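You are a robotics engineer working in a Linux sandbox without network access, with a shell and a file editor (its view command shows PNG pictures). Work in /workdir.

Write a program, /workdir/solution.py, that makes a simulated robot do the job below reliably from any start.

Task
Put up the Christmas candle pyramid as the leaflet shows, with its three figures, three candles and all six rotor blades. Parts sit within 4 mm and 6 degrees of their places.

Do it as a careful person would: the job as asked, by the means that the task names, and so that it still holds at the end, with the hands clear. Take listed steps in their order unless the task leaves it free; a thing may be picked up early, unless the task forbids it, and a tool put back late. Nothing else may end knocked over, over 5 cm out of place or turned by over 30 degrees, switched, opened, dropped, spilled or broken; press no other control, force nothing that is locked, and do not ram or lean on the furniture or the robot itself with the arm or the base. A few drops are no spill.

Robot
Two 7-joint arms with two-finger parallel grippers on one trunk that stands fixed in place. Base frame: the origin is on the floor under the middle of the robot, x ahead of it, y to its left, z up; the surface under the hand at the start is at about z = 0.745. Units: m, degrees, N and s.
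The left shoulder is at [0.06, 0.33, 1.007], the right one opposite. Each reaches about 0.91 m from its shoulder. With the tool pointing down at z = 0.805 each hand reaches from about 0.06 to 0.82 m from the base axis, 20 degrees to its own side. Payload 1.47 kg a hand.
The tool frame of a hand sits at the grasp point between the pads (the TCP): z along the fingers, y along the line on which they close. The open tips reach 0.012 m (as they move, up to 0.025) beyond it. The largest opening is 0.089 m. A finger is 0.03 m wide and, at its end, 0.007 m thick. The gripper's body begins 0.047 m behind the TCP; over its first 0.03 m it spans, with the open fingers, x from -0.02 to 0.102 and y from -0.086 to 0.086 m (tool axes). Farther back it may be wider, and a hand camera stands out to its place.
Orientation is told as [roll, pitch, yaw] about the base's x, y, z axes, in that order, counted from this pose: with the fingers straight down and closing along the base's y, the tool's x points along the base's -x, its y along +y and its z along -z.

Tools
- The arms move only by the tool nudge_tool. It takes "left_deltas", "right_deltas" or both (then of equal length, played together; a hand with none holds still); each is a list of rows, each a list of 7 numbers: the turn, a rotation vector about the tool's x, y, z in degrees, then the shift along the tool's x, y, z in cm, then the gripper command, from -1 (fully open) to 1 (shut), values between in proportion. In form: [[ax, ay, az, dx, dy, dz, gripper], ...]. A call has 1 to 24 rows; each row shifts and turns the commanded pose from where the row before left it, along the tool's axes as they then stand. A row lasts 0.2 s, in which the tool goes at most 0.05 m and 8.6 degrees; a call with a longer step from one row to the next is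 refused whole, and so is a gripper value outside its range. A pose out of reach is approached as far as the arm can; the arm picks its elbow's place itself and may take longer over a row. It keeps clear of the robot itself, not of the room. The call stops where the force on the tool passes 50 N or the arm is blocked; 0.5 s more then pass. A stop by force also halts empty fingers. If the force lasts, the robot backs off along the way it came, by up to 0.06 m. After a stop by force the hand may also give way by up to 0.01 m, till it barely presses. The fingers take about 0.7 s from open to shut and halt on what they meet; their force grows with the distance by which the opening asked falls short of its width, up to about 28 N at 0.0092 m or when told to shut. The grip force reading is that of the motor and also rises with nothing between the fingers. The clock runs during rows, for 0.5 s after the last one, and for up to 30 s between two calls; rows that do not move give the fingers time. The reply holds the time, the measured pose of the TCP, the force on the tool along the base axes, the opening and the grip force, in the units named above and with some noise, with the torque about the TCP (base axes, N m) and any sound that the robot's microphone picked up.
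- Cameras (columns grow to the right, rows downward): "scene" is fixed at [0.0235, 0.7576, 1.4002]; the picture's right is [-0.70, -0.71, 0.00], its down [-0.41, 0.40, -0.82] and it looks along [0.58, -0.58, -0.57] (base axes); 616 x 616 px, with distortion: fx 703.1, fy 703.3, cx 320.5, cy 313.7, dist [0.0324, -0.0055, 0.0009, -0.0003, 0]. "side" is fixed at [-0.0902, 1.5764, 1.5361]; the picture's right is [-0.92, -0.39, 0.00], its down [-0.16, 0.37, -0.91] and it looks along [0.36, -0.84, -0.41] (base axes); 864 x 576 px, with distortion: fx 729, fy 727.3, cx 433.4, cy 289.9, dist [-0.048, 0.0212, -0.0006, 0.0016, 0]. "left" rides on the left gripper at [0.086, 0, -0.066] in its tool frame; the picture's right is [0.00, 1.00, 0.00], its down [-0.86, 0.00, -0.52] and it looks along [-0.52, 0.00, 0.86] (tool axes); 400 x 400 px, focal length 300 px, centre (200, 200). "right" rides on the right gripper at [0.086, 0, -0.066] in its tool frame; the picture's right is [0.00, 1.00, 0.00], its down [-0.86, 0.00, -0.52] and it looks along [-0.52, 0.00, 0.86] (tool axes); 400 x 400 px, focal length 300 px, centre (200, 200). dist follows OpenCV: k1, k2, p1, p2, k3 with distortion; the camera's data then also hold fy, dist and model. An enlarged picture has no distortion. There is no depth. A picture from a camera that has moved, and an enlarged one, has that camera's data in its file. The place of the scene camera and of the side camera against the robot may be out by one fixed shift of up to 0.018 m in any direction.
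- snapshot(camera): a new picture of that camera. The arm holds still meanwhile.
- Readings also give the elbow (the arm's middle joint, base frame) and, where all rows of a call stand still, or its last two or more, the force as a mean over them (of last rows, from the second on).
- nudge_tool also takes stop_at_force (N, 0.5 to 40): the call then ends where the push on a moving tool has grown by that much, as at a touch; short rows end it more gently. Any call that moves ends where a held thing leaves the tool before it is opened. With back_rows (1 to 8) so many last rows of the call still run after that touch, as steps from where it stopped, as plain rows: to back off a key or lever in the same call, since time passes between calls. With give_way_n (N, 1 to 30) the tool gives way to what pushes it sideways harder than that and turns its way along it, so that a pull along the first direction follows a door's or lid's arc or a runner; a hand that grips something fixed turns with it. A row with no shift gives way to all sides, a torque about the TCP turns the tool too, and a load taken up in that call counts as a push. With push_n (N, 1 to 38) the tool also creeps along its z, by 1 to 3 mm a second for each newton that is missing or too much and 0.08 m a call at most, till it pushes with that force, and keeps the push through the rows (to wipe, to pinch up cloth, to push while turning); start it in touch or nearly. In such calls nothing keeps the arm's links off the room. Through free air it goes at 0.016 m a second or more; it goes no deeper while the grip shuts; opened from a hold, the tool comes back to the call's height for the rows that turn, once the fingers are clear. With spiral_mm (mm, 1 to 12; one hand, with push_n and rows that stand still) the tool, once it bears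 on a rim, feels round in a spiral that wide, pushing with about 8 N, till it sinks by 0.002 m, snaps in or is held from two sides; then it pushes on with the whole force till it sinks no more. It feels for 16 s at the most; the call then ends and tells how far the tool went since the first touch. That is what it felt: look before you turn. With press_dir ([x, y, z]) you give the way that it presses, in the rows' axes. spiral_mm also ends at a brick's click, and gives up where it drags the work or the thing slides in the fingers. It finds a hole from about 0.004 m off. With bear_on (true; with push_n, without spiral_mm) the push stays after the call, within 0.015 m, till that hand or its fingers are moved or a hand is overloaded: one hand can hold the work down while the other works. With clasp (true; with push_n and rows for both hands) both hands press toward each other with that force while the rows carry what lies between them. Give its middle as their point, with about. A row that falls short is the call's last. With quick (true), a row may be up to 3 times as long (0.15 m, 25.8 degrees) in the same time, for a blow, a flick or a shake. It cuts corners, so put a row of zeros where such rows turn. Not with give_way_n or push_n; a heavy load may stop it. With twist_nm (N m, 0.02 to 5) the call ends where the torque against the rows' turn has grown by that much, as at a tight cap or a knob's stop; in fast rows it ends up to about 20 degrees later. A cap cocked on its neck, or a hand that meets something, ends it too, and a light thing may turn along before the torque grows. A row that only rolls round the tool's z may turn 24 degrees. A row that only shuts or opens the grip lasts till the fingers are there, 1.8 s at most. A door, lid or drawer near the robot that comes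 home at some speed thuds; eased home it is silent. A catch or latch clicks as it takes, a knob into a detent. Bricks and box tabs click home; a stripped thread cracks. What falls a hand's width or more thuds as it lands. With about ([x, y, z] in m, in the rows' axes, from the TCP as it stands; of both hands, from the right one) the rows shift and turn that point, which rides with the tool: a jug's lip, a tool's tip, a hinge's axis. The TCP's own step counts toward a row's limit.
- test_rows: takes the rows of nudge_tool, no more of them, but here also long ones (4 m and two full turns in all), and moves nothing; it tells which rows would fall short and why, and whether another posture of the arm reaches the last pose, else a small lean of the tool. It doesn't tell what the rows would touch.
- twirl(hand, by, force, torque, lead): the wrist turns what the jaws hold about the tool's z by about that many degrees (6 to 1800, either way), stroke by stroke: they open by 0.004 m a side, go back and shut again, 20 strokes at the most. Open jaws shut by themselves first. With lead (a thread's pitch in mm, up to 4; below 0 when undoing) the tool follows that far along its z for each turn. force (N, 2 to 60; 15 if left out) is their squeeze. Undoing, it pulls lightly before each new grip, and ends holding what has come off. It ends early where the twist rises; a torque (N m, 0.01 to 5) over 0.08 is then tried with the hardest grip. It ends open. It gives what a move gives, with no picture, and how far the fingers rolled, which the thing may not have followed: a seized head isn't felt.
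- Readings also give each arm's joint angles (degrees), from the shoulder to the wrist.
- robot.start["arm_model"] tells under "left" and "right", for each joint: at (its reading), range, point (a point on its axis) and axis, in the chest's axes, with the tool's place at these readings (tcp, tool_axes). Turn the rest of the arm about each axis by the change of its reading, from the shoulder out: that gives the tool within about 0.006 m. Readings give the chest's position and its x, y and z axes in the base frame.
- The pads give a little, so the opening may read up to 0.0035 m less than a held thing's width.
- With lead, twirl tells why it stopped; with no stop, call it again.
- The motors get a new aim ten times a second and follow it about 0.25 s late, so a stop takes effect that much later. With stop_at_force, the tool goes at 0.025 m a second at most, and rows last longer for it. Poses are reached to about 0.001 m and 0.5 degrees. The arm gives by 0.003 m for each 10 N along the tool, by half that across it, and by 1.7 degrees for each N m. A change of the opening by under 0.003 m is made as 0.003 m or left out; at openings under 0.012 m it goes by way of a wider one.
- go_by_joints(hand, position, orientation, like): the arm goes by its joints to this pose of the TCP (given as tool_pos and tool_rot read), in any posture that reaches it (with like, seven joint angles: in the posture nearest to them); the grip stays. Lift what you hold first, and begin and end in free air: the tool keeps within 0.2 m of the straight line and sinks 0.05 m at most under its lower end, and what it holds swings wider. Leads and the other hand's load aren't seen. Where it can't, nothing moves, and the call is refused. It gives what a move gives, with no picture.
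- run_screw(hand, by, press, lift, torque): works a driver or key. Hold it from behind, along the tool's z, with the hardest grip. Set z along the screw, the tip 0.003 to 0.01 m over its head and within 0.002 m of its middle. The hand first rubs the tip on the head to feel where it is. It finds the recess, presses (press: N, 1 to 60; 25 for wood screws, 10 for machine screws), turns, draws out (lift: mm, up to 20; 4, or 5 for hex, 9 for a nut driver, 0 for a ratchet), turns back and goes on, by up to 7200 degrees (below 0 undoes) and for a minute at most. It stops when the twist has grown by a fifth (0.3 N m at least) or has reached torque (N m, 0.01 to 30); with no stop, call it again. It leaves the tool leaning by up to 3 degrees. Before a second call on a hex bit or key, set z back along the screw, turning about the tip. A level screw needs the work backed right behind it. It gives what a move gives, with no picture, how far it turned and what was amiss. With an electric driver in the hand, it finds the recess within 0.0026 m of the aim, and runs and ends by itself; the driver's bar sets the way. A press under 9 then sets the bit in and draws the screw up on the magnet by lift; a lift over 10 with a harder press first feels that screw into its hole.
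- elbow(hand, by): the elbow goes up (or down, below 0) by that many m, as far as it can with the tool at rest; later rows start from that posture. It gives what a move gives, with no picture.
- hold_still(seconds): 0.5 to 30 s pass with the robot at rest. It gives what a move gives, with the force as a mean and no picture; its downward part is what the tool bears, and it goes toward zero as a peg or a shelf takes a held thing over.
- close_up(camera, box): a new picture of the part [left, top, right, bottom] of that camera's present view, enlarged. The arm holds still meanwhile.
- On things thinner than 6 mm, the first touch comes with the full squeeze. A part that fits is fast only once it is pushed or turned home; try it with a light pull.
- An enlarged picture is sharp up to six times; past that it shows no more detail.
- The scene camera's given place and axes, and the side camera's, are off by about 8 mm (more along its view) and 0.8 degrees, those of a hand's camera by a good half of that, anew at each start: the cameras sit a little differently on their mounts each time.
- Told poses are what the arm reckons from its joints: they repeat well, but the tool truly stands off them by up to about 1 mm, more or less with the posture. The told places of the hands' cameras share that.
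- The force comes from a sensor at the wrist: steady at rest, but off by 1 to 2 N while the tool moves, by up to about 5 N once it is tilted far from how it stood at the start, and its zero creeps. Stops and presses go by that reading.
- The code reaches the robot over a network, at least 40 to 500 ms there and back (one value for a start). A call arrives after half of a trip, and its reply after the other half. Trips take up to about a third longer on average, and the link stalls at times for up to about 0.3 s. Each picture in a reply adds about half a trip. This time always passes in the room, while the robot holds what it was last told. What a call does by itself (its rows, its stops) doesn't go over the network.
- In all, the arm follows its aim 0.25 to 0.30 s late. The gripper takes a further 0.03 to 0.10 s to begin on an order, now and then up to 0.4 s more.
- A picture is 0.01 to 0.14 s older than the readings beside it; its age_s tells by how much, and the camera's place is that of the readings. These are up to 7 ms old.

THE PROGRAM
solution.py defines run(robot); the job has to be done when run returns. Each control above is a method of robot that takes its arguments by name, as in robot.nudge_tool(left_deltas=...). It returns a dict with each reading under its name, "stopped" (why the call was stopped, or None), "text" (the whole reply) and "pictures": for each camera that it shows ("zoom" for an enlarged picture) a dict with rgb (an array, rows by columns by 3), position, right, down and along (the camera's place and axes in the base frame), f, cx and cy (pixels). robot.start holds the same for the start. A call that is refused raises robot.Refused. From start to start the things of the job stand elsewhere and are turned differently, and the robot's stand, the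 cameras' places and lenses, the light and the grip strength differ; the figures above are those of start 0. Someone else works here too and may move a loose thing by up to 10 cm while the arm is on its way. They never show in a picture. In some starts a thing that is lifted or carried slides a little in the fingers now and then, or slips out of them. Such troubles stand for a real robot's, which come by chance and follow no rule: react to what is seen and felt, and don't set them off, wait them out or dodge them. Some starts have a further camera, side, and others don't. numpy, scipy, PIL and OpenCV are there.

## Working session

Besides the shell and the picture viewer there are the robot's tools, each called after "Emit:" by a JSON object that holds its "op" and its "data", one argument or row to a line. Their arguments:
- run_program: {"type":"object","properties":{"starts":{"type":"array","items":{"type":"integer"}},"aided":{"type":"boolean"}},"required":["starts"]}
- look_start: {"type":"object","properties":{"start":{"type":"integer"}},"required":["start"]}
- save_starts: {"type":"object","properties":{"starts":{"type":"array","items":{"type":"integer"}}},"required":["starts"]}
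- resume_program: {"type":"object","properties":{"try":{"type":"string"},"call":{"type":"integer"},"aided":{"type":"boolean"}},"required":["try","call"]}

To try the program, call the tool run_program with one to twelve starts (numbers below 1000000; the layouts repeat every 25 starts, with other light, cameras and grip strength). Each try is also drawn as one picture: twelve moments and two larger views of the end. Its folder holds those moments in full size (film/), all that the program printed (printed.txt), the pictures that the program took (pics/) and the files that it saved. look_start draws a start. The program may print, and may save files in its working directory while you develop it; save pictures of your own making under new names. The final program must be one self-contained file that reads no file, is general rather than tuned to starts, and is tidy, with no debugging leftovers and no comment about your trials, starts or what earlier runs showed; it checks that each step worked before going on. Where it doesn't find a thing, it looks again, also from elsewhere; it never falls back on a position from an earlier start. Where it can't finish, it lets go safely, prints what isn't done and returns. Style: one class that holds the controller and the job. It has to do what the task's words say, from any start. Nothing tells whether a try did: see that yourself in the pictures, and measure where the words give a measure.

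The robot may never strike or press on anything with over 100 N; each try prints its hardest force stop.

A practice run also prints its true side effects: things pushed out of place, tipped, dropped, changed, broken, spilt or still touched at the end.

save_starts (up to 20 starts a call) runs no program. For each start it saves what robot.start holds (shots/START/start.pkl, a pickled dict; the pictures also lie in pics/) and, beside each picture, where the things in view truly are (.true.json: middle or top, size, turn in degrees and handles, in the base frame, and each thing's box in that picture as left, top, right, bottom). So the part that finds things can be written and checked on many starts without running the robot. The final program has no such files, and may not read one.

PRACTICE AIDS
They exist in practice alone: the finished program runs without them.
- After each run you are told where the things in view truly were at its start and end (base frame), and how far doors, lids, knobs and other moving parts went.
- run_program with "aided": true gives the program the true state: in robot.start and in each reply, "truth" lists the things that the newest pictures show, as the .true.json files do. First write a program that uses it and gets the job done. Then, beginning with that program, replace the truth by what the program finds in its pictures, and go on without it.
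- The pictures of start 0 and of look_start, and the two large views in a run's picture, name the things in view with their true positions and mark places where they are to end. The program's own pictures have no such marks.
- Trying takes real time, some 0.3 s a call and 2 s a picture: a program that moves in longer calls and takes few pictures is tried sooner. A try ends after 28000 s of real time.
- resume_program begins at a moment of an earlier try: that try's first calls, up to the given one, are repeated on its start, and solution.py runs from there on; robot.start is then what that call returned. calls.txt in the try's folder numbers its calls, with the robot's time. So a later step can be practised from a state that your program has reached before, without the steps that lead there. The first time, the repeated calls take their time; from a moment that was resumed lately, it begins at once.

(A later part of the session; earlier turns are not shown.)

```bash
cd /workdir; cat src/e_job.py | sed -n 1,520p
```

```text
# ---------------------------------------------------------------- the controller and the job

class Setback(Exception):
    """A step failed in a way that a fresh look and another try may mend."""


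class PyramidBuilder:
    def __init__(self, robot):
        self.robot = robot
        self.state = robot.start
        self.arms = {hand: arm_chain(robot.start, hand) for hand in HANDS}
        self.aim = {hand: self.tool(hand) for hand in HANDS}
        self.opening = dict.fromkeys(HANDS, WIDEST)
        self.held = dict.fromkeys(HANDS)
        self.parked = dict.fromkeys(HANDS, False)
        self.mount_error = dict.fromkeys(HANDS, np.eye(4))
        self.wood = {}
        self.things = []
        self.clues = []
        self.phantoms = []
        self.busy_with = None
        self.vain_searches = 0
        self.final_checks = 0
        self.shaken = False
        self.finished = False
        self.luck = np.random.default_rng(0)
        scene = robot.start["pictures"]["scene"]
        eye, sight = np.array(scene["position"]), np.array(scene["along"])
        self.bench = turn("z", heading(eye + sight * (TABLE - eye[2]) / sight[2])) @ shift(0.65, 0, TABLE)

    # ------------------------------------------------------------ readings

    def tool(self, hand):
        pose = shift(*self.state[hand + "_tool_pos"])
        pose[:3, :3] = Rotation.from_euler("xyz", self.state[hand + "_tool_rot"], degrees=True).as_matrix()
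        return pose @ TOOL_DOWN

    def joints(self, hand):
        return np.radians(self.state[hand + "_joint angles"])

    def gap(self, hand):
        return self.state[hand + "_finger_gap"]

    def force(self, hand):
        return np.array(self.state[hand + "_ft_force"])

    def load_pose(self, hand):
        return self.tool(hand) @ self.held[hand].in_hand

    # ------------------------------------------------------------ what is where

    def all_of(self, *kinds):
        return [thing for thing in self.things if thing.kind in kinds]

    def obstacles(self, *but):
        return [thing for thing in self.things if all(thing is not other for other in (*self.held.values(), *but))]

    def surroundings(self, *but):
        return [(thing.shape, thing.pose) for thing in self.obstacles(*but)]

    def floor(self, spots):
        """The height of the table, or of a tray's floor, at each of the spots."""
        probes = dots(np.c_[spots[:, :2], np.full(len(spots), TABLE + 3 * MM)])[:, None]
        return TABLE + 6 * MM * (clearance(probes, self.all_of("frame tray", "blade tray"), table=False) < 0)

    def children(self, parent):
        return [thing for thing in self.things if thing.parent is parent]

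    def family(self, thing):
        return [thing] + [member for child in self.children(thing) for member in self.family(child)]

    def relocate(self, thing, pose):
        """Notes a thing's new pose; what is mounted on it goes along."""
        change = pose @ inverse(thing.pose)
        for member in self.family(thing):
            member.pose = change @ member.pose

    def lose(self, thing):
        """Drops a thing from the stock, keeping its last place as a clue for the search."""
        self.clues.append(apply(thing.pose, thing.shape.middle))
        family = self.family(thing)
        self.things = [other for other in self.things if all(other is not member for member in family)]

    def missing(self):
        return [kind for kind, count in KIT.items() if len(self.all_of(kind)) < count]

    def to_do(self, kind):
        return KIT[kind] - sum(thing.parent is not None for thing in self.all_of(kind))

    def due(self):
        """The kinds of the first step of the leaflet that is not done."""
        return next((kinds for kinds in ORDER if any(map(self.to_do, kinds))), ())

    def free_seats(self, kind):
        """What takes a part of this kind, and the open places on it."""
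        holder = self.all_of(SEATS[kind].holder)[0]
        taken = [child.seat for child in self.children(holder)]
        return holder, [seat for seat in SEATS[kind].places if not any(np.allclose(seat, other) for other in taken)]

    def seat_under(self, thing):
        """The open place that a thing stands in, all the way or not, and the thing's pose from there; or None."""
        holders = self.all_of(SEATS[thing.kind].holder) if thing.kind in SEATS else []
        if holders and (holders[0].parent or holders[0].kind == "plinth"):
            slack = 2.5 if thing.kind in ("hub", "blade") else 1
            for seat in self.free_seats(thing.kind)[1]:
                off = inverse(holders[0].pose @ seat) @ thing.pose
                askew = np.degrees(norm(twist(off, spins(thing.kind))).min()) if thing.kind in KEYED else tilt(off)
                if norm(off[:2, 3]) < 3 * MM * slack and askew < 6 * slack and abs(off[2, 3]) < SEATS[thing.kind].depth:
                    return Record(holder=holders[0], seat=seat, off=off)
        return None

    def note_if_seated(self, thing, slack=0.0):
        """Counts a thing as done if it is home in an open place, or was pressed there as far as it goes."""
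        place = self.seat_under(thing)
        if place and place.off[2, 3] < (3.2 + 2 * thing.presses) * MM + slack:
            thing.parent, thing.seat = place.holder, place.seat
            if thing.kind not in ("hub", "blade"):
                thing.pose = place.holder.pose @ place.seat @ turn("z", heading(place.off[:2, 0]))
        return thing.parent is not None

    # ------------------------------------------------------------ moving

    def nudge(self, hand, rows, **options):
        grip = float(np.clip(1 - 2 * self.opening[hand] / WIDEST, -1, 1))
        self.state = self.robot.nudge_tool(**{hand + "_deltas": [[*map(float, row), grip] for row in rows]}, **options)

    def check_load(self, hand):
        load = self.held[hand]
        if load and self.gap(hand) < 0.5 * load.width:
            load.pose, self.held[hand] = self.load_pose(hand), None
            self.lose(load)
            self.shaken = True
            raise Setback(f"the {load.kind} slipped out of the fingers")

    def set_jaws(self, hand, opening):
        self.opening[hand] = opening
        self.nudge(hand, np.zeros((1, 6)))

    def glide(self, hand, goal, step=10 * MM, touch=None):
        """Moves the tool along a straight line; False if something stopped it."""
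        start, self.parked[hand] = self.aim[hand], False
        way, spin = (inverse(start) @ goal)[:3, 3], twist(start, goal)
        count = int(max(norm(way) / step, np.degrees(norm(spin)) / 4)) + 1
        rows = [np.r_[np.degrees(spin), 100 * Rotation.from_rotvec(-spin * i / count).apply(way)] / count
                for i in range(count)]
        for first in range(0, count, 24):
            self.nudge(hand, rows[first:first + 24], **({"stop_at_force": touch} if touch else {}))
            if self.state["stopped"]:
                break
        share = (inverse(start) @ self.tool(hand))[:3, 3] @ way / max(way @ way, 1e-9) if self.state["stopped"] else 1
        self.aim[hand] = start @ screw(np.r_[way * share, spin * np.clip(share, 0, 1)])
        if norm((self.aim[hand] - self.tool(hand))[:3, 3]) > 4 * MM:
            self.aim[hand] = self.tool(hand)
        self.check_load(hand)
        return not self.state["stopped"]

    def slide(self, hand, way, step=10 * MM, touch=None):
        return self.glide(hand, shift(*way) @ self.aim[hand], step, touch)

    def swing(self, hand, joints):
        """Goes to a near posture; along short lines where the robot declines to go by its joints."""
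        poses, self.parked[hand] = forward(self.arms[hand], np.linspace(self.joints(hand), joints, 5)[1:])[0], False
        angles = Rotation.from_matrix((poses[-1] @ TOOL_DOWN)[:3, :3]).as_euler("xyz", degrees=True)
        try:
            self.state = self.robot.go_by_joints(hand=hand, position=poses[-1, :3, 3].tolist(),
                                                 orientation=angles.tolist(), like=np.degrees(joints).tolist())
            self.aim[hand] = self.tool(hand) if self.state["stopped"] else poses[-1]
            self.check_load(hand)
        except self.robot.Refused:
            all(self.glide(hand, pose, 20 * MM) for pose in poses)
        if self.state["stopped"]:
            raise Setback(f"the {hand} arm was stopped on its way")

    def arm_balls(self, hand, joints):
        """Balls round an arm, its fingers and what it holds, for rows of joint angles."""
        balls, load = whole_hand(self.gap(hand)), self.held[hand]
        if load:
            balls = np.vstack([balls, dots(apply(load.in_hand, thinned(load.shape.skin, 5 * MM)))])
        return np.hstack([carried(forward(self.arms[hand], joints)[0], balls), link_balls(self.arms[hand], joints)])

    def room(self, hand, joints):
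        """How far the arm stays from everything else, for rows of joint angles."""
        other = HANDS[hand == "left"]
        mine = self.arm_balls(hand, joints)
        theirs = self.arm_balls(other, self.joints(other)[None])[0]
        big, theirs = mine[:, mine[0, :, 3] > 15 * MM], theirs[theirs[:, 3] > 15 * MM]
        apart = norm(big[:, :, None, :3] - theirs[:, :3]) - big[:, :, None, 3] - theirs[:, 3]
        return np.minimum(clearance(mine, self.obstacles()), apart.min((1, 2)) - 0.04)

    def is_free(self, hand, path, margin):
        """Whether a run of postures keeps the margin, or gains on it from ends that have less."""
        room, tools = self.room(hand, path), forward(self.arms[hand], path)[0][:, :3, 3]
        return np.all(room >= np.min([np.full(len(path), margin), room[0] - 2 * MM + 0.1 * norm(tools - tools[0]),
                                      room[-1] - 2 * MM + 0.1 * norm(tools - tools[-1])], 0))

    def raised(self, hand, joints, height):
        """A posture like this one with the tool at least that high, drawn in if need be."""
        pose = forward(self.arms[hand], joints[None])[0][0]
        rise = height - pose[2, 3]
        if rise < 5 * MM:
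            return joints
        inward = polar(1, heading(self.arms[hand].points[0] - pose[:3, 3]))
        poses = [shift(*(rise * UP + back * inward)) @ pose for back in (0, 0.03, 0.08, -0.05)]
        found, strain = solve(self.arms[hand], np.array(poses), joints)
        return found[np.argmax(np.isfinite(strain))] if np.isfinite(strain).any() else joints

    def stepped_out(self, hand, joints):
        """A posture a step aside from this one, from which the way up is as free as can be."""
        pose, best, most = forward(self.arms[hand], joints[None])[0][0], joints, -np.inf
        for way in [np.zeros(3)] + [polar(*step) for step in product((0.05, 0.1), range(0, 360, 45))]:
            steps = np.vstack([np.linspace(0 * way, way, 6)[1:], np.linspace(way, way + 0.18 * UP, 13)[1:]])
            path, strain = solve(self.arms[hand], np.array([shift(*step) @ pose for step in steps]), joints)
            worth = self.room(hand, path).min() - 0.03 * norm(way) if np.isfinite(strain[:9]).all() else -np.inf
            if worth > most:
                best, most = path[4], worth
        return best

    def route(self, hand, goal, margin):
        """The lowest way by the joints to the goal posture that keeps the margin, as a list of postures, or None."""
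        start = self.joints(hand)
        floor = forward(self.arms[hand], np.array([start, goal]))[0][:, 2, 3].min()
        for aside in (False, True):
            first, last = (self.stepped_out(hand, end) if aside else end for end in (start, goal))
            for rise in (0, 0.03, 0.06, 0.09, 0.13, 0.18, 0.24, 0.32):
                stops = [start, first, *(self.raised(hand, end, floor + rise) for end in (first, last)), last, goal]
                stops = [start] + [b for a, b in zip(stops, stops[1:]) if np.abs(b - a).max() > 1e-6]
                path = np.vstack([start] + [np.linspace(a, b, 3 + int(np.abs(b - a).max() / 0.02))
                                            for a, b in zip(stops, stops[1:])])
                if self.is_free(hand, path, margin):
                    return stops
        return None

    def travel(self, hand, goal, margin=0.025):
        """Goes to a posture in short hops; False, without moving, if no way is free."""
        stops = self.route(hand, goal, margin)
        if stops is None:
            return False
        for a, b in zip(stops, stops[1:]):
            hops = int(np.max(np.abs(b - a) / np.radians([30, 30, 30, 40, 50, 40, 60]))) + 1
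            for joints in np.linspace(a, b, hops + 1)[1:]:
                self.swing(hand, joints)
        return True

    def go_to(self, hand, poses):
        """Goes to the first of the poses that is free and not awkward; False if none can be reached."""
        joints, strain = solve(self.arms[hand], np.array(poses))
        joints = joints[np.argsort(np.arange(len(poses)) + 20 * np.maximum(strain - 2, 0))[:np.isfinite(strain).sum()]]
        free = joints[self.room(hand, joints) > 0.015] if len(joints) else []
        return any(self.travel(hand, goal) for goal in free[:4])

    def reach(self, hand, pose):
        """Goes to a pose: straight if it is near and the line is free, else by the joints; False if no way is free."""
        tool = self.tool(hand)
        step = np.r_[(inverse(tool) @ pose)[:3, 3], twist(tool, pose)]
        if norm(step[:3]) < 0.15 and norm(step[3:]) < 0.55:
            line = [tool @ screw(step * share) for share in np.linspace(0, 1, 5 + int(norm(step[:3]) / (6 * MM)))]
            path, strain = solve(self.arms[hand], np.array(line), self.joints(hand))
            if np.isfinite(strain).all() and self.is_free(hand, path, 6 * MM):
                if not self.glide(hand, pose, 15 * MM):
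                    raise Setback(f"the {hand} arm was stopped on its way")
                return True
        joints, strain = solve(self.arms[hand], pose)
        return np.isfinite(strain[0]) and any(self.travel(hand, joints[0], margin) for margin in (0.025, 0.013, 0.007))

    def move(self, hand, pose):
        if not self.reach(hand, pose):
            raise Setback(f"the {hand} arm found no free way")

    def park(self, hand):
        shoulder = self.arms[hand].points[0]
        outward = np.sign(shoulder[1])
        self.parked[hand] = self.parked[hand] or self.go_to(hand, [
            shift(*(shoulder + polar(0.38, outward * side) + 0.1 * UP)) @ leaning(outward * side, 15)
            for side in (25, 40, 10)])

    def clear_for(self, hand):
        self.park(HANDS[hand == "left"])

    # ------------------------------------------------------------ looking

    def camera(self, hand, tool):
        return Record(pose=tool @ inverse(self.mount_error[hand]) @ CAMERA, f=300, centre=200)

    def picture(self, hand, points=None, margin=12):
        """A view from a hand's camera, enlarged on the given points if there are any."""
        tool = self.tool(hand)
        if points is None:
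            shot = self.robot.snapshot(camera=hand)["pictures"][hand]
        else:
            pixels = np.clip(project(self.camera(hand, tool), points), 0, 400)
            size = int(np.clip(np.ptp(pixels, axis=0).max() + 2 * margin, 68, 400))
            left, top = np.clip((pixels.min(0) + pixels.max(0) - size) / 2, 0, 400 - size).astype(int).tolist()
            shot = self.robot.close_up(camera=hand, box=[left, top, left + size, top + size])["pictures"]["zoom"]
        told = shift(*shot["position"])
        told[:3, :3] = Rotation.from_matrix(np.transpose([shot["right"], shot["down"], shot["along"]])).as_matrix()
        view = make_view(np.asarray(shot["rgb"]), tool @ inverse(self.mount_error[hand]) @ inverse(tool) @ told,
                         shot["f"], np.array([shot["cx"], shot["cy"]]) - 0.5, tool, self.gap(hand))
        view.side = hand
        if self.held[hand]:
            view.load = [(self.held[hand].shape, self.load_pose(hand))]
        return view

    def calibrate(self, hand):
        """Finds how the camera really sits on its mount, from pictures of the hand's own fingers."""
        self.mount_error[hand], sights = np.eye(4), []
        for opening in (WIDEST, 0.03):
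            self.set_jaws(hand, opening)
            self.nudge(hand, np.zeros((2, 6)))
            for pose in finger_poses(self.gap(hand)):
                corners = MM * np.array(list(product((-19, 19), (-40, 3), (-2, 14))))
                view = self.picture(hand, apply(self.tool(hand) @ pose, corners))
                view.pose, view.hand = inverse(view.tool) @ view.pose, []
                sights.append((view, FINGER, pose))
        return mount_error(sights)

    def viewpoints(self, hand, target, distance, slant, side):
        """Tool poses from which the camera shows the target clear of the fingers, the handiest first."""
        natural = heading(target - self.arms[hand].points[0])
        sight = apply(CAMERA, distance * unit(np.array([0, -0.2, 1])))
        return [shift(*target) @ leaning(natural + side + more_side, 32 + slant + more_slant) @ shift(*-sight)
                for more_slant, more_side in sorted(product((0, -10, 10, -20, 20, -30), (0, 25, -25, 50, -50)),
                                                    key=lambda change: 2 * abs(change[0]) + abs(change[1]))]

    def survey(self, shots):
        """Wide views, each of a (target, distance, slant, side), taken by the hand that is handiest."""
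        first, second = sorted(HANDS, key=self.parked.get)
        turns = [(hand, np.inf) for hand in HANDS if self.held[hand]] or [(first, 0.1), (second, np.inf), (first, np.inf)]
        views, left_over = [], dict(enumerate(shots))
        for hand, across in turns:
            mine = [i for i, shot in left_over.items() if -shot[0][1] * np.sign(self.arms[hand].points[0, 1]) < across]
            if mine and not self.held[hand]:
                self.clear_for(hand)
                self.set_jaws(hand, NARROW)
            while mine:
                nearest = mine.pop(np.argmin([norm(shots[i][0] - self.tool(hand)[:3, 3]) for i in mine]))
                if self.go_to(hand, self.viewpoints(hand, *shots[nearest])):
                    views.append(self.picture(hand))
                    del left_over[nearest]
        return views

    def prepare(self, views, *but):
        """Readies views for a search, with the known things taken out of them."""
        for view in views:
            if view.side not in self.wood:
                self.wood[view.side] = table_tint([other for other in views if other.side == view.side])
            study(view, self.wood[view.side])
            for thing in self.obstacles(*but):
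                explain(view, thing)
        return views

    def enter(self, thing, views):
        """Adds a find to the stock, unless it is one too many or clashes with a known thing."""
        if thing.kind in self.missing() and overlap(thing.shape, thing.pose, self.obstacles()) < 0.45:
            self.things.append(thing)
            self.note_if_seated(thing)
            for view in views:
                explain(view, thing)

    def confirm(self, guess):
        """The thing as two close views show it, or None if it is not there."""
        middle = apply(guess.pose, guess.shape.middle)
        views = self.prepare(self.survey([(middle, 0.16 + guess.shape.radius, 20, side) for side in (35, -35)]))
        if not views:
            return None
        found = [appraise(guess.kind, guess.pose, views, self.obstacles()),
                 *detect(guess.kind, views, region(middle, 0.04, lowest(guess.shape, guess.pose) + 0.03),
                         self.obstacles(), 1, self.luck)]
        best = max(found, key=lambda thing: thing.merit)
        return best if best.merit > 0.85 * SURE[guess.kind] else None

    def recognise(self, kinds, views, where):
        """Adds the missing things of these kinds that the views show; doubtful ones get a closer look."""
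        for doubts, kind in product((0, 0, 3), kinds):
            count = KIT[kind] - len(self.all_of(kind))
            known = self.obstacles() + [phantom for phantom in self.phantoms if phantom.kind == kind]
            for guess in detect(kind, views, where, known, count, self.luck) if count and views else ():
                if guess.merit > SURE[kind]:
                    self.enter(guess, views)
                elif (doubts and guess.merit > 0.3 * SURE[kind] and kind in self.missing()
                      and overlap(guess.shape, guess.pose, self.obstacles()) < 0.45):
                    doubts -= 1
                    thing = self.confirm(guess)
                    if thing:
                        self.enter(thing, views)
                    else:
                        self.phantoms.append(guess)

    def take_stock(self):
        """Looks over the whole bench for whatever is not accounted for."""
        jitter = self.luck.uniform(-0.06, 0.06, 2) * bool(self.things)
        spots = [apply(self.bench, np.r_[jitter + spot, 0])
                 for spot in product((-0.15, 0.12), (-0.44, -0.25, -0.06, 0.13, 0.32))]
        views = self.prepare(self.survey([(spot, 0.42, 0, 0) for spot in spots]))
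        self.recognise(FIXTURES, views, region(self.bench[:3, 3], 0.65))
        shots = [(apply(holder.pose, np.array([0.08, 0, 0.04])), 0.3, 30, side)
                 for holder in self.all_of("frame tray") for side in (30, -30)]
        shots += [(apply(holder.pose, np.array([x, y, 0.02])), 0.3, 20, side) for holder in self.all_of("blade tray")
                  for x, y, side in ((-0.13, 0.1, -50), (-0.13, -0.1, 50), (0.1, 0, 0))]
        views += self.prepare(self.survey(shots))
        for thing in in_racks(self.missing(), views, self.obstacles()):
            self.enter(thing, views)
        self.recognise(KIT, views, region(self.bench[:3, 3], 0.65))

    def search_round(self, spot):
        """Looks for what is missing round a spot: on the table first, then on whatever stands there."""
        spot = np.r_[spot[:2], TABLE + 0.01]
        views = self.survey([(spot, 0.38, 15, side) for side in (45, 0, -45)])
        for holder in self.all_of("frame tray", "blade tray"):
            if self.shows(views, holder, 250) and self.locate(holder, views, (3, 3, 1, 0.2, 0.2, 1.5)) < 0.7 * SEEN:
                self.lose(holder)
        self.prepare(views)
        self.recognise(FIXTURES, views, region(spot, 0.35))
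        for thing in in_racks(self.missing(), views, self.obstacles()):
            self.enter(thing, views)
        self.recognise(KIT, views, region(spot, 0.25))
        tops = [apply(thing.pose, thing.shape.skin)[:, 2].max() - TABLE for thing in self.all_of(*SEATS)
                if norm((thing.pose[:3, 3] - spot)[:2]) < 0.2]
        self.recognise(KIT, views, region(spot, 0.2, max(tops + [0.035]), fallen=True))

    def search(self):
        """Looks for what is missing: round the last clue if there is one, else everywhere."""
        if self.clues:
            self.search_round(self.clues.pop())
        else:
            self.take_stock()
            for plinth in self.all_of("plinth") if self.missing() and self.vain_searches else ():
                self.search_round(plinth.pose[:3, 3] + self.luck.uniform(-0.05, 0.05, 3))
            self.vain_searches += bool(self.missing())
            self.phantoms = self.phantoms if self.vain_searches % 2 else []
        if not self.missing():
            self.clues, self.phantoms, self.vain_searches = [], [], 0

    def find_plinth(self):
        """Looks where the plinth stands now; what is on it has gone along."""
        plinth = self.all_of("plinth")[0]
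        family, middle = self.family(plinth), plinth.pose[:3, 3]
        views = self.prepare(self.survey([(middle, 0.42, 15, side) for side in (35, -35)]), *family)
        found = detect("plinth", views, region(middle, 0.15), self.obstacles(*family), 1, self.luck) if views else []
        if found and found[0].merit > 0.5 * SURE["plinth"]:
            poses = found[0].pose @ np.array(around(0, 0, 3))
            self.relocate(plinth, poses[np.argmin(norm(twist(plinth.pose, poses)))])

    def outlook(self, hand, base, points, seen, unlike, pitches=(0,)):
        """A tool pose near base that shows the points well, and from another side than the pose unlike does."""
        middle, across = points.mean(0), unit(base[:3, 1] * [1, 1, 0])
        changes = np.array(list(product((-0.035, 0, 0.035), (-0.045, -0.022, 0, 0.022, 0.045), (0, 0.03), pitches)))
        poses = np.array([shift(*(middle + a * np.cross(across, UP) + b * across + c * UP))
                          @ screw(np.r_[0, 0, 0, np.radians(pitch) * across]) @ shift(*-middle) @ base
                          for a, b, c, pitch in changes])
        joints, strain = solve(self.arms[hand], poses)
        good = np.flatnonzero(np.isfinite(strain))
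        good = good[self.room(hand, joints[good]) > 8 * MM] if len(good) else good
        if not len(good):
            raise Setback("there is no place to look from")
        mine = [(FINGER, pose) for pose in finger_poses(self.gap(hand))]
        mine += [(load.shape, load.in_hand) for load in [self.held[hand]] if load]
        others = [other for other in self.surroundings(*seen) if other[0].radius < 0.1]
        other_sight, worth = unit(self.camera(hand, unlike).pose[:3, 3] - middle), []
        for pose, change in zip(poses[good], changes[good]):
            camera = self.camera(hand, pose)
            sight = unit(camera.pose[:3, 3] - middle)
            shown = np.all(np.abs(project(camera, points) - [200, 175]) < [185, 160], 1)
            shown &= ~hidden(points, camera.pose[:3, 3], others + [(shape, pose @ place) for shape, place in mine])
            worth.append(shown.mean() + min(angle_between(sight, other_sight), 18) / 30 + min(sight[2], 0.7)
                         - 4 * norm(change[:3]) - 0.004 * abs(change[3]))
        return poses[good[np.argmax(worth)]]

    def shows(self, views, thing, least):
        """Whether the views should show at least that many points of a thing's edges."""
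        others = self.surroundings(thing)
        return sum(len(visible_edges(view, thing.shape, thing.pose, others, 200)[0]) for view in views) >= least

    def misfit(self, thing, pose):
        """How far above its seat, or above the table or tray under it, a pose would leave a thing."""
        if thing.parent:
            return pose[2, 3] - thing.seat[2, 3] - thing.parent.pose[2, 3] + self.misfit(thing.parent, thing.parent.pose)
        points = apply(pose, thing.shape.skin)
        foot = points[np.argmin(points[:, 2])]
        return foot[2] - self.floor(foot[None])[0]

    def locate(self, thing, views, spread, members=(), guesses=None):
        """Fits a thing, with these of its parts, to the views; tells the share of its edges that they confirm."""
        sights = [(view, member.shape, inverse(thing.pose) @ member.pose) for member in (thing, *members) for view in views]
        others = self.surroundings(*(self.family(thing) if guesses else [thing]))
        pose, support = max((fit(sights, guess, spread, others=others) for guess in guesses or [thing.pose]),
                            key=lambda result: result[1] - norm(twist(thing.pose, result[0])) / 50)
        # Pictures are least sure of depth: a thing that seems to hover or sink a little is set on what bears it.
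        off = self.misfit(thing, pose)
        if 0.8 * MM < abs(off) < 3.2 * MM and not (thing.kind == "blade" and tilt(pose) < 15):
            level = fit(sights, shift(0, 0, np.sign(off) * 0.5 * MM - off) @ pose, (2, 2, 0.02, *spread[3:]), others=others)
            pose, support = level if level[1] > 0.8 * support else (pose, support)
        if support > SEEN:
            self.relocate(thing, pose)
        return support

    def rotor_at_rest(self, hub):
        """How the hub should sit: with its shaft, it leans toward the side that has more blades."""
        weight = sum((child.seat[:3, 0] for child in self.children(hub)), np.zeros(3))
        weight /= max(norm(weight), 1)
        foot = (self.all_of("plinth")[0].pose @ hub.parent.parent.seat @ hub.parent.seat @ hub.seat)[:3, 3]
        return shift(*foot) @ turn("z", heading(hub.pose[:3, 0])) @ screw(np.r_[3 * MM * weight, 0.1 * np.cross(UP, weight)])

    def locate_holder(self, holder, views):
        """Finds what takes the parts in wide views; the turntable and the hub may have spun, and the hub tipped."""
        members = [child for child in self.children(holder) if child.kind in (*FIGURES, "blade")]
        poses = [holder.pose] + ([self.rotor_at_rest(holder)] if holder.kind == "hub" else [])
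        for reach in (60, 180) if holder.kind in ("turntable", "hub") else (0,):
            guesses = [spun(self.all_of("plinth")[0].pose[:3, 3], angle) @ pose
                       for pose, angle in product(poses, range(-reach, reach + 1, 20))]
            if self.locate(holder, views, PLAY[holder.kind], members, guesses) > SEEN:
                return True
        return False

    def check_grip(self, view):
        """Refines how the held part sits in the fingers; False if it seems to have slid."""
        load, view.load = self.held[view.side], []
        sights, pivot = [(view, load.shape, np.eye(4))], view.tool @ PADS
        pose, support = fit(sights, view.tool @ load.gripped, (0.5, 0.4, 0.5, 1.5, 1, 1.5), pivot)
```

```bash
cd /workdir; cat src/e_job.py | sed -n 521,860p
```

```text
        _, elsewhere = fit(sights, view.tool @ load.gripped, (5, 0.5, 5, 2, 12, 2), pivot)
        load.in_hand, view.load = inverse(view.tool) @ pose, [(load.shape, pose)]
        return support > max(SEEN, elsewhere - 0.1)

    def side_views(self, hand, points):
        """A view across this hand's fingers from the other hand's camera, set right by the fingers in it; or none."""
        other, tool, target = HANDS[hand == "left"], self.tool(hand), points.mean(0)
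        screens = hand_bodies(tool, self.gap(hand))
        small = [item for item in self.surroundings() if item[0].radius < 0.1]

        def drawback(pose):
            eye = self.camera(other, pose).pose[:3, 3]
            across = min(abs(unit(eye - target) @ tool[:3, 1]), 0.7)
            return hidden(points, eye, screens + small).mean() + 2 * norm(eye - target) - 2.5 * across

        self.set_jaws(other, NARROW)
        poses = [pose for distance, side in product((0.3, 0.38), (-35, 35))
                 for pose in self.viewpoints(other, target, distance, 25, side)]
        if not self.go_to(other, sorted(poses, key=drawback)):
            return []
        view = self.picture(other, np.vstack([points, apply(screens[0][1], FINGER_POINTS)]))
        self.park(other)
        view.hand, view.load = view.hand + screens, [(self.held[hand].shape, self.load_pose(hand))]
        error, support = fit([(view, *finger) for finger in screens[:2]], np.eye(4), (2, 2, 2, 0.1, 0.1, 0.1))
        view.pose = inverse(error) @ view.pose
        return [view] if support > 0.7 * SEEN else []

    def measure_grip(self, views):
        """Finds anew how the held part sits in the fingers; the hand's own view alone is unsure of depth."""
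        load, tool = self.held[views[0].side], views[0].tool
        for view in views:
            view.load = []
        sights, pivot = [(view, load.shape, np.eye(4)) for view in views], tool @ PADS
        reach = 4 if len(views) > 1 else 1.2
        guesses = [pivot @ turn("y", angle) @ inverse(PADS) @ load.gripped for angle in (0, -14, 14, -30, 30)]

        def worth(result):
            moved = norm(apply(result[0] @ inverse(guesses[0]), pivot[:3, 3]) - pivot[:3, 3])
            return result[1] - norm(twist(guesses[0], result[0])) / 3 - moved / (60 * MM)

        pose, support = max((fit(sights, guess, (reach, 0.5, reach, 1.5, 7, 1.5), pivot) for guess in guesses), key=worth)
        if support > 0.85 * SEEN:
            load.gripped = load.in_hand = inverse(tool) @ pose
        for view in views:
            view.load = [(load.shape, tool @ load.in_hand)]

    # ------------------------------------------------------------ planning

    def hand_costs(self, hand, thing, tools, opening, rise):
        """The cost of having the hand at each tool pose, and of its way in and up; infinite where it can't be."""
        obstacles, arm = self.obstacles(thing), self.arms[hand]
        joints, costs = solve(arm, tools)
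        gaps = clearance(link_balls(arm, joints), obstacles) - 8 * MM
        for poses, far in ((tools, False), (tools @ shift(0, 0, -0.02), False), (tools @ BACK_OFF, True),
                           (shift(0, 0, rise / 2) @ tools, False), (shift(0, 0, rise) @ tools, True)):
            live = np.isfinite(costs) & (gaps > MM)
            if live.any():
                gaps[live] = np.minimum(gaps[live], clearance(carried(poses[live], whole_hand(opening)), obstacles, 12 * MM))
                if far:
                    costs[live] = np.maximum(costs[live], solve(arm, poses[live], joints[live])[1])
        return costs + squeeze(gaps)

    def chart(self, thing, pose, rise, extra=0.0, is_seat=False):
        """The tool poses for a thing at a pose, by grip and spin, with a first guess of their cost for each hand."""
        grips, obstacles = GRIPS[thing.kind], self.obstacles(thing)
        tools = levelled(thing.kind, pose) @ spins(thing.kind) @ np.array([grip.pose for grip in grips])[:, None]
        sketches = {width: hand_sketch(width + 2 * thing.slack) for width in {grip.width for grip in grips}}
        sketches = np.array([sketches[grip.width] for grip in grips])
        gaps = np.where(tools[..., 2, 2] < -0.2, 1.0, 0.0)
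        for part in np.split(sketches, [12], 1):
            live = np.nonzero(gaps > MM)
            gaps[live] = np.minimum(gaps[live], clearance(carried(tools[live], part[live[0]]), obstacles, 12 * MM))
        costs, live = np.array([squeeze(gaps)] * 2), gaps > MM
        if live.any():
            _, some, index = np.unique(np.round(tools[live][:, :3, :2].reshape(-1, 6), 2), True, True, axis=0)
            for hand, mine in zip(HANDS, costs):
                mine[live] += solve(self.arms[hand], tools[live][some])[1][index.ravel()] + 0.15 * self.parked[hand]
        # After failures, chance leads to other ways of doing it.
        whims = 0.5 * min(thing.failures, 3) * (self.luck.random((2, 1, len(tools[0]))) + self.luck.random((len(grips), 1)))
        return Record(pose=pose, rise=rise, tools=tools, costs=costs + whims + extra + 0.15, extras=whims + extra,
                      is_seat=is_seat, checked=np.zeros((2, len(grips)), bool))

    def seat_costs(self, kind):
        """The holder, its open places and their cost: far ones go first, and the rotor stays in balance."""
        holder, seats = self.free_seats(kind)
        places = np.array([(holder.pose @ seat)[:3, 3] for seat in seats])
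        if kind == "blade":
            weight = sum(child.seat[:3, 0] for child in self.children(holder))
            return holder, seats, np.array([0.6 * norm(weight + seat[:3, 0]) for seat in seats])
        return holder, seats, (kind in FIGURES) * 15 * (norm(places[:, :2]).max() - norm(places[:, :2]))

    def stopovers(self, thing, attitude):
        """Free places between and on the trays where a thing can be laid down in this attitude."""
        trays, others = self.all_of("frame tray", "blade tray"), self.obstacles(thing)
        first, second = (apply(holder.pose, np.linspace([-0.1, 0, 0], [0.1, 0, 0], 9)) for holder in trays)
        spots = np.vstack([first + share * (second - first) for share in np.linspace(-0.15, 1.15, 33)])
        spots[:, 2] = self.floor(spots)
        disc = np.array([polar((thing.shape.radius + 5 * MM) * np.sqrt(i / 150), 137.5 * i) for i in range(151)])
        spots = spots[clearance(np.array([dots(spot + disc + 3 * MM * UP) for spot in spots]), others, table=False) > 2 * MM]
        room = clearance(dots(spots + 0.05 * UP)[:, None], self.obstacles(thing, *trays), 0.15, table=False)
        chosen = []
        for spot in spots[np.argsort(-room)]:
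            if len(chosen) < 4 and all(norm(spot - other) > 0.1 for other in chosen):
                chosen.append(spot)
        resting = shift(*-attitude[:3, :3] @ thing.shape.middle - attitude[:3, 3]) @ attitude
        resting[2, 3] -= lowest(thing.shape, resting) + TABLE
        return [shift(*spot) @ turn("z", angle) @ resting for spot, angle in product(chosen, range(0, 360, 45))]

    def examine(self, thing, chart, side, grip):
        """Replaces the first guess of a chart's costs, for one hand and one grip, by the real ones."""
        hand, live = HANDS[side], np.isfinite(chart.costs[side, grip])
        opening = GRIPS[thing.kind][grip].width + 2 * thing.slack
        costs = self.hand_costs(hand, thing, chart.tools[grip, live], opening, chart.rise)
        chart.costs[side, grip, live] = costs + chart.extras[side, grip, live] + 0.15 * self.parked[hand]
        chart.checked[side, grip] = True

    def seat_charts(self, thing):
        """Charts of the open seats; only exact grips will do there."""
        holder, seats, extras = self.seat_costs(thing.kind)
        inexact = np.where([grip.exact for grip in GRIPS[thing.kind]], 0, np.inf)[:, None]
        return [self.chart(thing, holder.pose @ seat, SEATS[thing.kind].free + 0.02, extra + inexact, True)
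                for seat, extra in zip(seats, extras)]

    def stop_charts(self, thing, *attitudes):
        return [self.chart(thing, pose, LIFT, 1.5) for attitude in attitudes for pose in self.stopovers(thing, attitude)]

    def cheapest_way(self, thing, start, ends, stops=(), limit=np.inf):
        """The best grip from the start to one of the ends, or to a stop from which another grip gets there; or None."""
        grips, charts, first_stop = GRIPS[thing.kind], [start, *ends, *stops], len(ends) + 1
        own = np.array([grip.cost for grip in grips])
        best = np.array([chart.costs.min(-1) for chart in charts])
        for _ in range(500 if ends else 0):
            finishes = best[1:first_stop] + own
            onward = best[first_stop:] + finishes.min(0)
            totals = best[0] + np.vstack([best[:1] + np.inf, finishes,
                                          best[first_stop:] + own + onward.min((1, 2), keepdims=True)])
            if totals.min() >= limit:
                break
            target, side, grip = np.unravel_index(np.argmin(totals), totals.shape)
            needs = [(0, side, grip), (target, side, grip)]
            if target >= first_stop:
                second = np.unravel_index(np.argmin(onward[target - first_stop]), best[0].shape)
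                needs += [(target, *second), (1 + np.argmin(finishes[:, second[0], second[1]]), *second)]
            unchecked = next((need for need in needs if not charts[need[0]].checked[need[1:]]), None)
            if unchecked is None:
                tool = start.tools[grip, np.argmin(start.costs[side, grip])]
                return Record(cost=totals.min(), hand=HANDS[side], thing=thing, width=grips[grip].width,
                              grip=inverse(thing.pose) @ tool, stop=None if charts[target].is_seat else charts[target].pose)
            self.examine(thing, charts[unchecked[0]], *unchecked[1:])
            best[unchecked] = charts[unchecked[0]].costs[unchecked[1:]].min()
        return None

    def plan_from(self, thing, start):
        """The way to a seat, by a stop-over if need be; failing that, to any place where the thing lies better."""
        flipped = thing.kind == "blade" and tilt(thing.pose) > 100
        ends = self.stop_charts(thing, *ON_TIP) if flipped else self.seat_charts(thing)
        plan = self.cheapest_way(thing, start, ends)
        if plan and plan.cost < 7 + 5 * thing.moves:
            return plan
        stops = self.stop_charts(thing, ON_BACK if flipped else LYING.get(thing.kind, np.eye(4)))
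        plan = self.cheapest_way(thing, start, ends, stops) or plan
        return plan or (self.cheapest_way(thing, start, stops) if thing.moves < 3 else None)

    def plan(self, thing):
        """How to take a thing, with the jaws less wide open if there is no other way; or None."""
        for thing.slack in (SLACK, SLACK / 2):
            start = self.chart(thing, thing.pose, LIFT)
            plan = np.isfinite(start.costs).any() and self.plan_from(thing, start)
            if plan:
                return plan
        return None

    def best_spin(self, hub, blade):
        """The turn of the rotor that brings an open slot best within reach for a blade."""
        rest, start = hub.pose, self.chart(blade, blade.pose, LIFT)
        best, least = 0, np.inf
        for angle in sorted(range(-150, 181, 30), key=abs):
            effort = 1.2 * bool(angle) + abs(angle) / 100
            self.relocate(hub, spun(rest[:3, 3], angle) @ rest)
            plan = least > effort + 2 and self.cheapest_way(blade, start, self.seat_charts(blade), limit=least - effort)
            if plan:
                best, least = angle, plan.cost + effort
        self.relocate(hub, rest)
        return best

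    def plan_spin(self, hub, angle):
        """How to take the hub by its knob so that the hand can turn it by this angle; or None."""
        rest, change, grips = hub.pose, spun(hub.pose[:3, 3], angle), GRIPS["hub"]
        chart, opening, plans = self.chart(hub, rest, 0), grips[0].width + 2 * hub.slack, []
        for hand, guesses in zip(HANDS, chart.costs + np.array([grip.cost for grip in grips])[:, None]):
            order = np.argsort(guesses, None)[:min(300, np.isfinite(guesses).sum())]
            if not len(order):
                continue
            tools, arm = chart.tools.reshape(-1, 4, 4)[order], self.arms[hand]
            costs = guesses.ravel()[order] + self.hand_costs(hand, hub, tools, opening, 0)
            costs += solve(arm, change @ tools, solve(arm, tools)[0])[1]
            self.relocate(hub, change @ rest)
            costs += self.hand_costs(hand, hub, change @ tools, opening, 0)
            self.relocate(hub, rest)
            plans += [Record(cost=cost, hand=hand, thing=hub, width=grips[0].width, grip=inverse(rest) @ tool)
                      for cost, tool in zip(costs, tools) if np.isfinite(cost)]
        return min(plans, key=lambda plan: plan.cost, default=None)

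    def plan_shove(self, thing):
        """How to push a thing with the shut fingers to where more grips suit it; or None."""
        points, obstacles = apply(thing.pose, thinned(thing.shape.skin, 3 * MM)), self.obstacles(thing)
        wedged, plans = clearance(dots(points + MM * UP), obstacles, 0), []
        for way in [polar(1, angle) for angle in range(0, 360, 20)] if wedged > -2.5 * MM else ():
            sweep = np.linspace(0.005, 0.04, 8)[:, None, None] * way + points + MM * UP
            length = 0.005 * np.sum(np.cumprod([clearance(dots(row), obstacles) > wedged - MM for row in sweep]))
            spots = self.luck.choice(points, 250) - self.luck.uniform(0.004, 0.025, (250, 1)) * way
            tools = np.array([shift(*spot) @ leaning(self.luck.uniform(-180, 180), self.luck.uniform(0, 55))
                              @ shift(16 * MM, 0, -TIP) for spot in spots])
            tools = tools[clearance(carried(shift(*0.008 * way) @ tools, whole_hand(NARROW)), [thing], table=False) < 0]
            if length < 0.015 or not len(tools):
                continue
            grips = np.isfinite(self.chart(thing, shift(*length * way) @ thing.pose, LIFT).costs).sum()
            push = (length + 0.005) * way
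            for hand in HANDS:
                costs = self.hand_costs(hand, None, tools, NARROW, 0) + 30 * norm(np.cross(tools[:, :3, 3] - points.mean(0), way))
                for share in (0.5, 1):
                    live = np.isfinite(costs)
                    costs[live] += self.hand_costs(hand, thing, shift(*share * push) @ tools[live], NARROW, 0) / 2
                plans.append(Record(cost=costs.min() - np.log(1 + grips) - 40 * length + self.luck.random(), hand=hand,
                                    tool=tools[np.argmin(costs)], push=push))
        return min((plan for plan in plans if np.isfinite(plan.cost)), key=lambda plan: plan.cost, default=None)

    def best_hold(self, hand, poses, extras, rise):
        """The tool pose for the handiest of these poses of the held part, or None."""
        load, tool = self.held[hand], self.tool(hand)
        tools = np.array([pose @ spins(load.kind) @ inverse(load.in_hand) for pose in poses])
        costs = self.hand_costs(hand, load, tools.reshape(-1, 4, 4), load.width + 2 * load.slack, rise).reshape(len(poses), -1)
        costs += np.array(extras)[:, None] + 0.1 * np.array([norm(twist(tool, row)) for row in tools])
        best = np.unravel_index(np.argmin(costs), costs.shape)
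        return tools[best] if np.isfinite(costs[best]) else None

    def is_covered(self, thing):
        """Whether another loose thing lies on it."""
        points = apply(thing.pose, thinned(thing.shape.skin, 3 * MM))
        loose = [other for other in self.obstacles(thing) if other.kind in SEATS and not other.parent]
        return clearance(dots(np.vstack([points + rise * MM * UP for rise in (5, 12, 20)])), loose, table=False) < -0.5 * MM

    # ------------------------------------------------------------ taking and placing

    def inspect(self, plan):
        """Finds a thing's exact pose from two views on the way to the planned grip; False if it is not there."""
        hand, thing, before = plan.hand, plan.thing, plan.thing.pose
        base, points = before @ plan.grip @ BACK_OFF, apply(before, thinned(thing.shape.skin, thing.shape.radius / 3))
        self.clear_for(hand)
        self.set_jaws(hand, plan.width + 2 * thing.slack)
        self.move(hand, self.outlook(hand, shift(0, 0, 0.03) @ base, points, [thing], base, (0, -20, 20)))
        views = [self.picture(hand)]
        if self.locate(thing, views, (2.5, 2.5, 2, 4, 4, 4)) < SEEN:
            return False
        self.move(hand, self.outlook(hand, base, points, [thing], self.tool(hand)))
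        views.append(self.picture(hand, apply(thing.pose, thing.shape.skin)))
        if self.locate(thing, views, (2, 2, 2, 3, 3, 3)) < SEEN or norm((thing.pose - before)[:3, 3]) > 0.03:
            return False
        if thing.kind == "blade" and tilt(thing.pose) > 15 and self.turned_over(thing, views):
            raise Setback("the blade lies the other way up")
        return True

    def turned_over(self, blade, views):
        """Whether close views show a blade's peg on its other side; if so, notes that."""
        sights, others = [(view, blade.shape, np.eye(4)) for view in views], self.surroundings(blade)
        (_, support), (pose, other_support) = (fit(sights, guess, (1.5, 1.5, 1.5, 2, 2, 2), others=others)
                                               for guess in (blade.pose, blade.pose @ TWINS["blade"]))
        if other_support > support + 0.015:
            blade.pose = pose
        return blade.pose is pose

    def grasp(self, plan):
        """Closes the fingers on a thing as planned; tells the force that the hand read while it was empty."""
        hand, thing = plan.hand, plan.thing
        goal = thing.pose @ plan.grip
        if clearance(carried(goal, whole_hand(plan.width + 2 * thing.slack)), self.obstacles(thing)) < -0.5 * MM:
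            raise Setback(f"the {thing.kind} lies otherwise than it seemed")
        self.move(hand, goal @ shift(0, 0, -0.035))
        near, idle = self.glide(hand, goal @ shift(0, 0, -0.01), 5 * MM, touch=5), self.force(hand)
        if near:
            self.glide(hand, goal, 2 * MM, touch=4)
        if norm((self.tool(hand) - goal)[:3, 3]) > 2.5 * MM:
            self.glide(hand, goal @ BACK_OFF)
            raise Setback(f"the fingers met something on their way to the {thing.kind}")
        self.set_jaws(hand, 0)
        if not -4.5 * MM < self.gap(hand) - plan.width < 2.5 * MM:
            self.let_go(hand, thing, max(plan.width, self.gap(hand)))
            raise Setback(f"the fingers did not close on the {thing.kind}")
        return idle

    def let_go(self, hand, thing, width):
        self.set_jaws(hand, width + 2 * thing.slack)
        self.glide(hand, self.aim[hand] @ BACK_OFF, 5 * MM, touch=5)

    def spin(self, plan, angle):
        """Turns the rotor by the hub's knob."""
        hand, hub = plan.hand, plan.thing
        if not self.inspect(plan):
            raise Setback("the hub can't be made out")
        self.grasp(plan)
        start, in_hand = self.aim[hand], inverse(self.tool(hand)) @ hub.pose
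        for part in np.linspace(0, angle, 1 + abs(angle) // 15)[1:]:
            if not self.glide(hand, spun(hub.pose[:3, 3], part) @ start, touch=8):
                break
        self.relocate(hub, self.tool(hand) @ in_hand)
        self.let_go(hand, hub, plan.width)

    def shove(self, thing):
        """Pushes a thing that no grip suits a little way off, if the fingers can get at it."""
        plan = self.plan_shove(thing)
        if plan:
            self.clear_for(plan.hand)
            self.set_jaws(plan.hand, NARROW)
            self.move(plan.hand, plan.tool @ BACK_OFF)
            if self.glide(plan.hand, plan.tool, 3 * MM, touch=3):
                self.slide(plan.hand, plan.push, 3 * MM, touch=3)
                self.slide(plan.hand, -3 * MM * unit(plan.push))
            self.glide(plan.hand, self.aim[plan.hand] @ BACK_OFF, 5 * MM, touch=5)
            self.lose(thing)

    def press_home(self, plan):
        """Pushes a gripped thing that is stuck part way down into its place."""
        hand, thing, place = plan.hand, plan.thing, self.seat_under(plan.thing)
        thing.presses += 1
        self.slide(hand, -(place.off[2, 3] + 4 * MM) * thing.pose[:3, 2], MM, touch=8)
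        self.let_go(hand, thing, plan.width)
        self.verify(hand, thing, place.holder, place.seat)

    def take(self, plan):
        """Looks closely at a thing, grips it and lifts it."""
        hand, thing = plan.hand, plan.thing
        if not self.inspect(plan):
            self.lose(thing)
            raise Setback(f"the {thing.kind} is not where it was")
        if self.note_if_seated(thing):
            return
        idle = self.grasp(plan)
        if self.seat_under(thing) and (thing.presses < 2 or thing.kind == "blade"):
            self.press_home(plan)
            return
```

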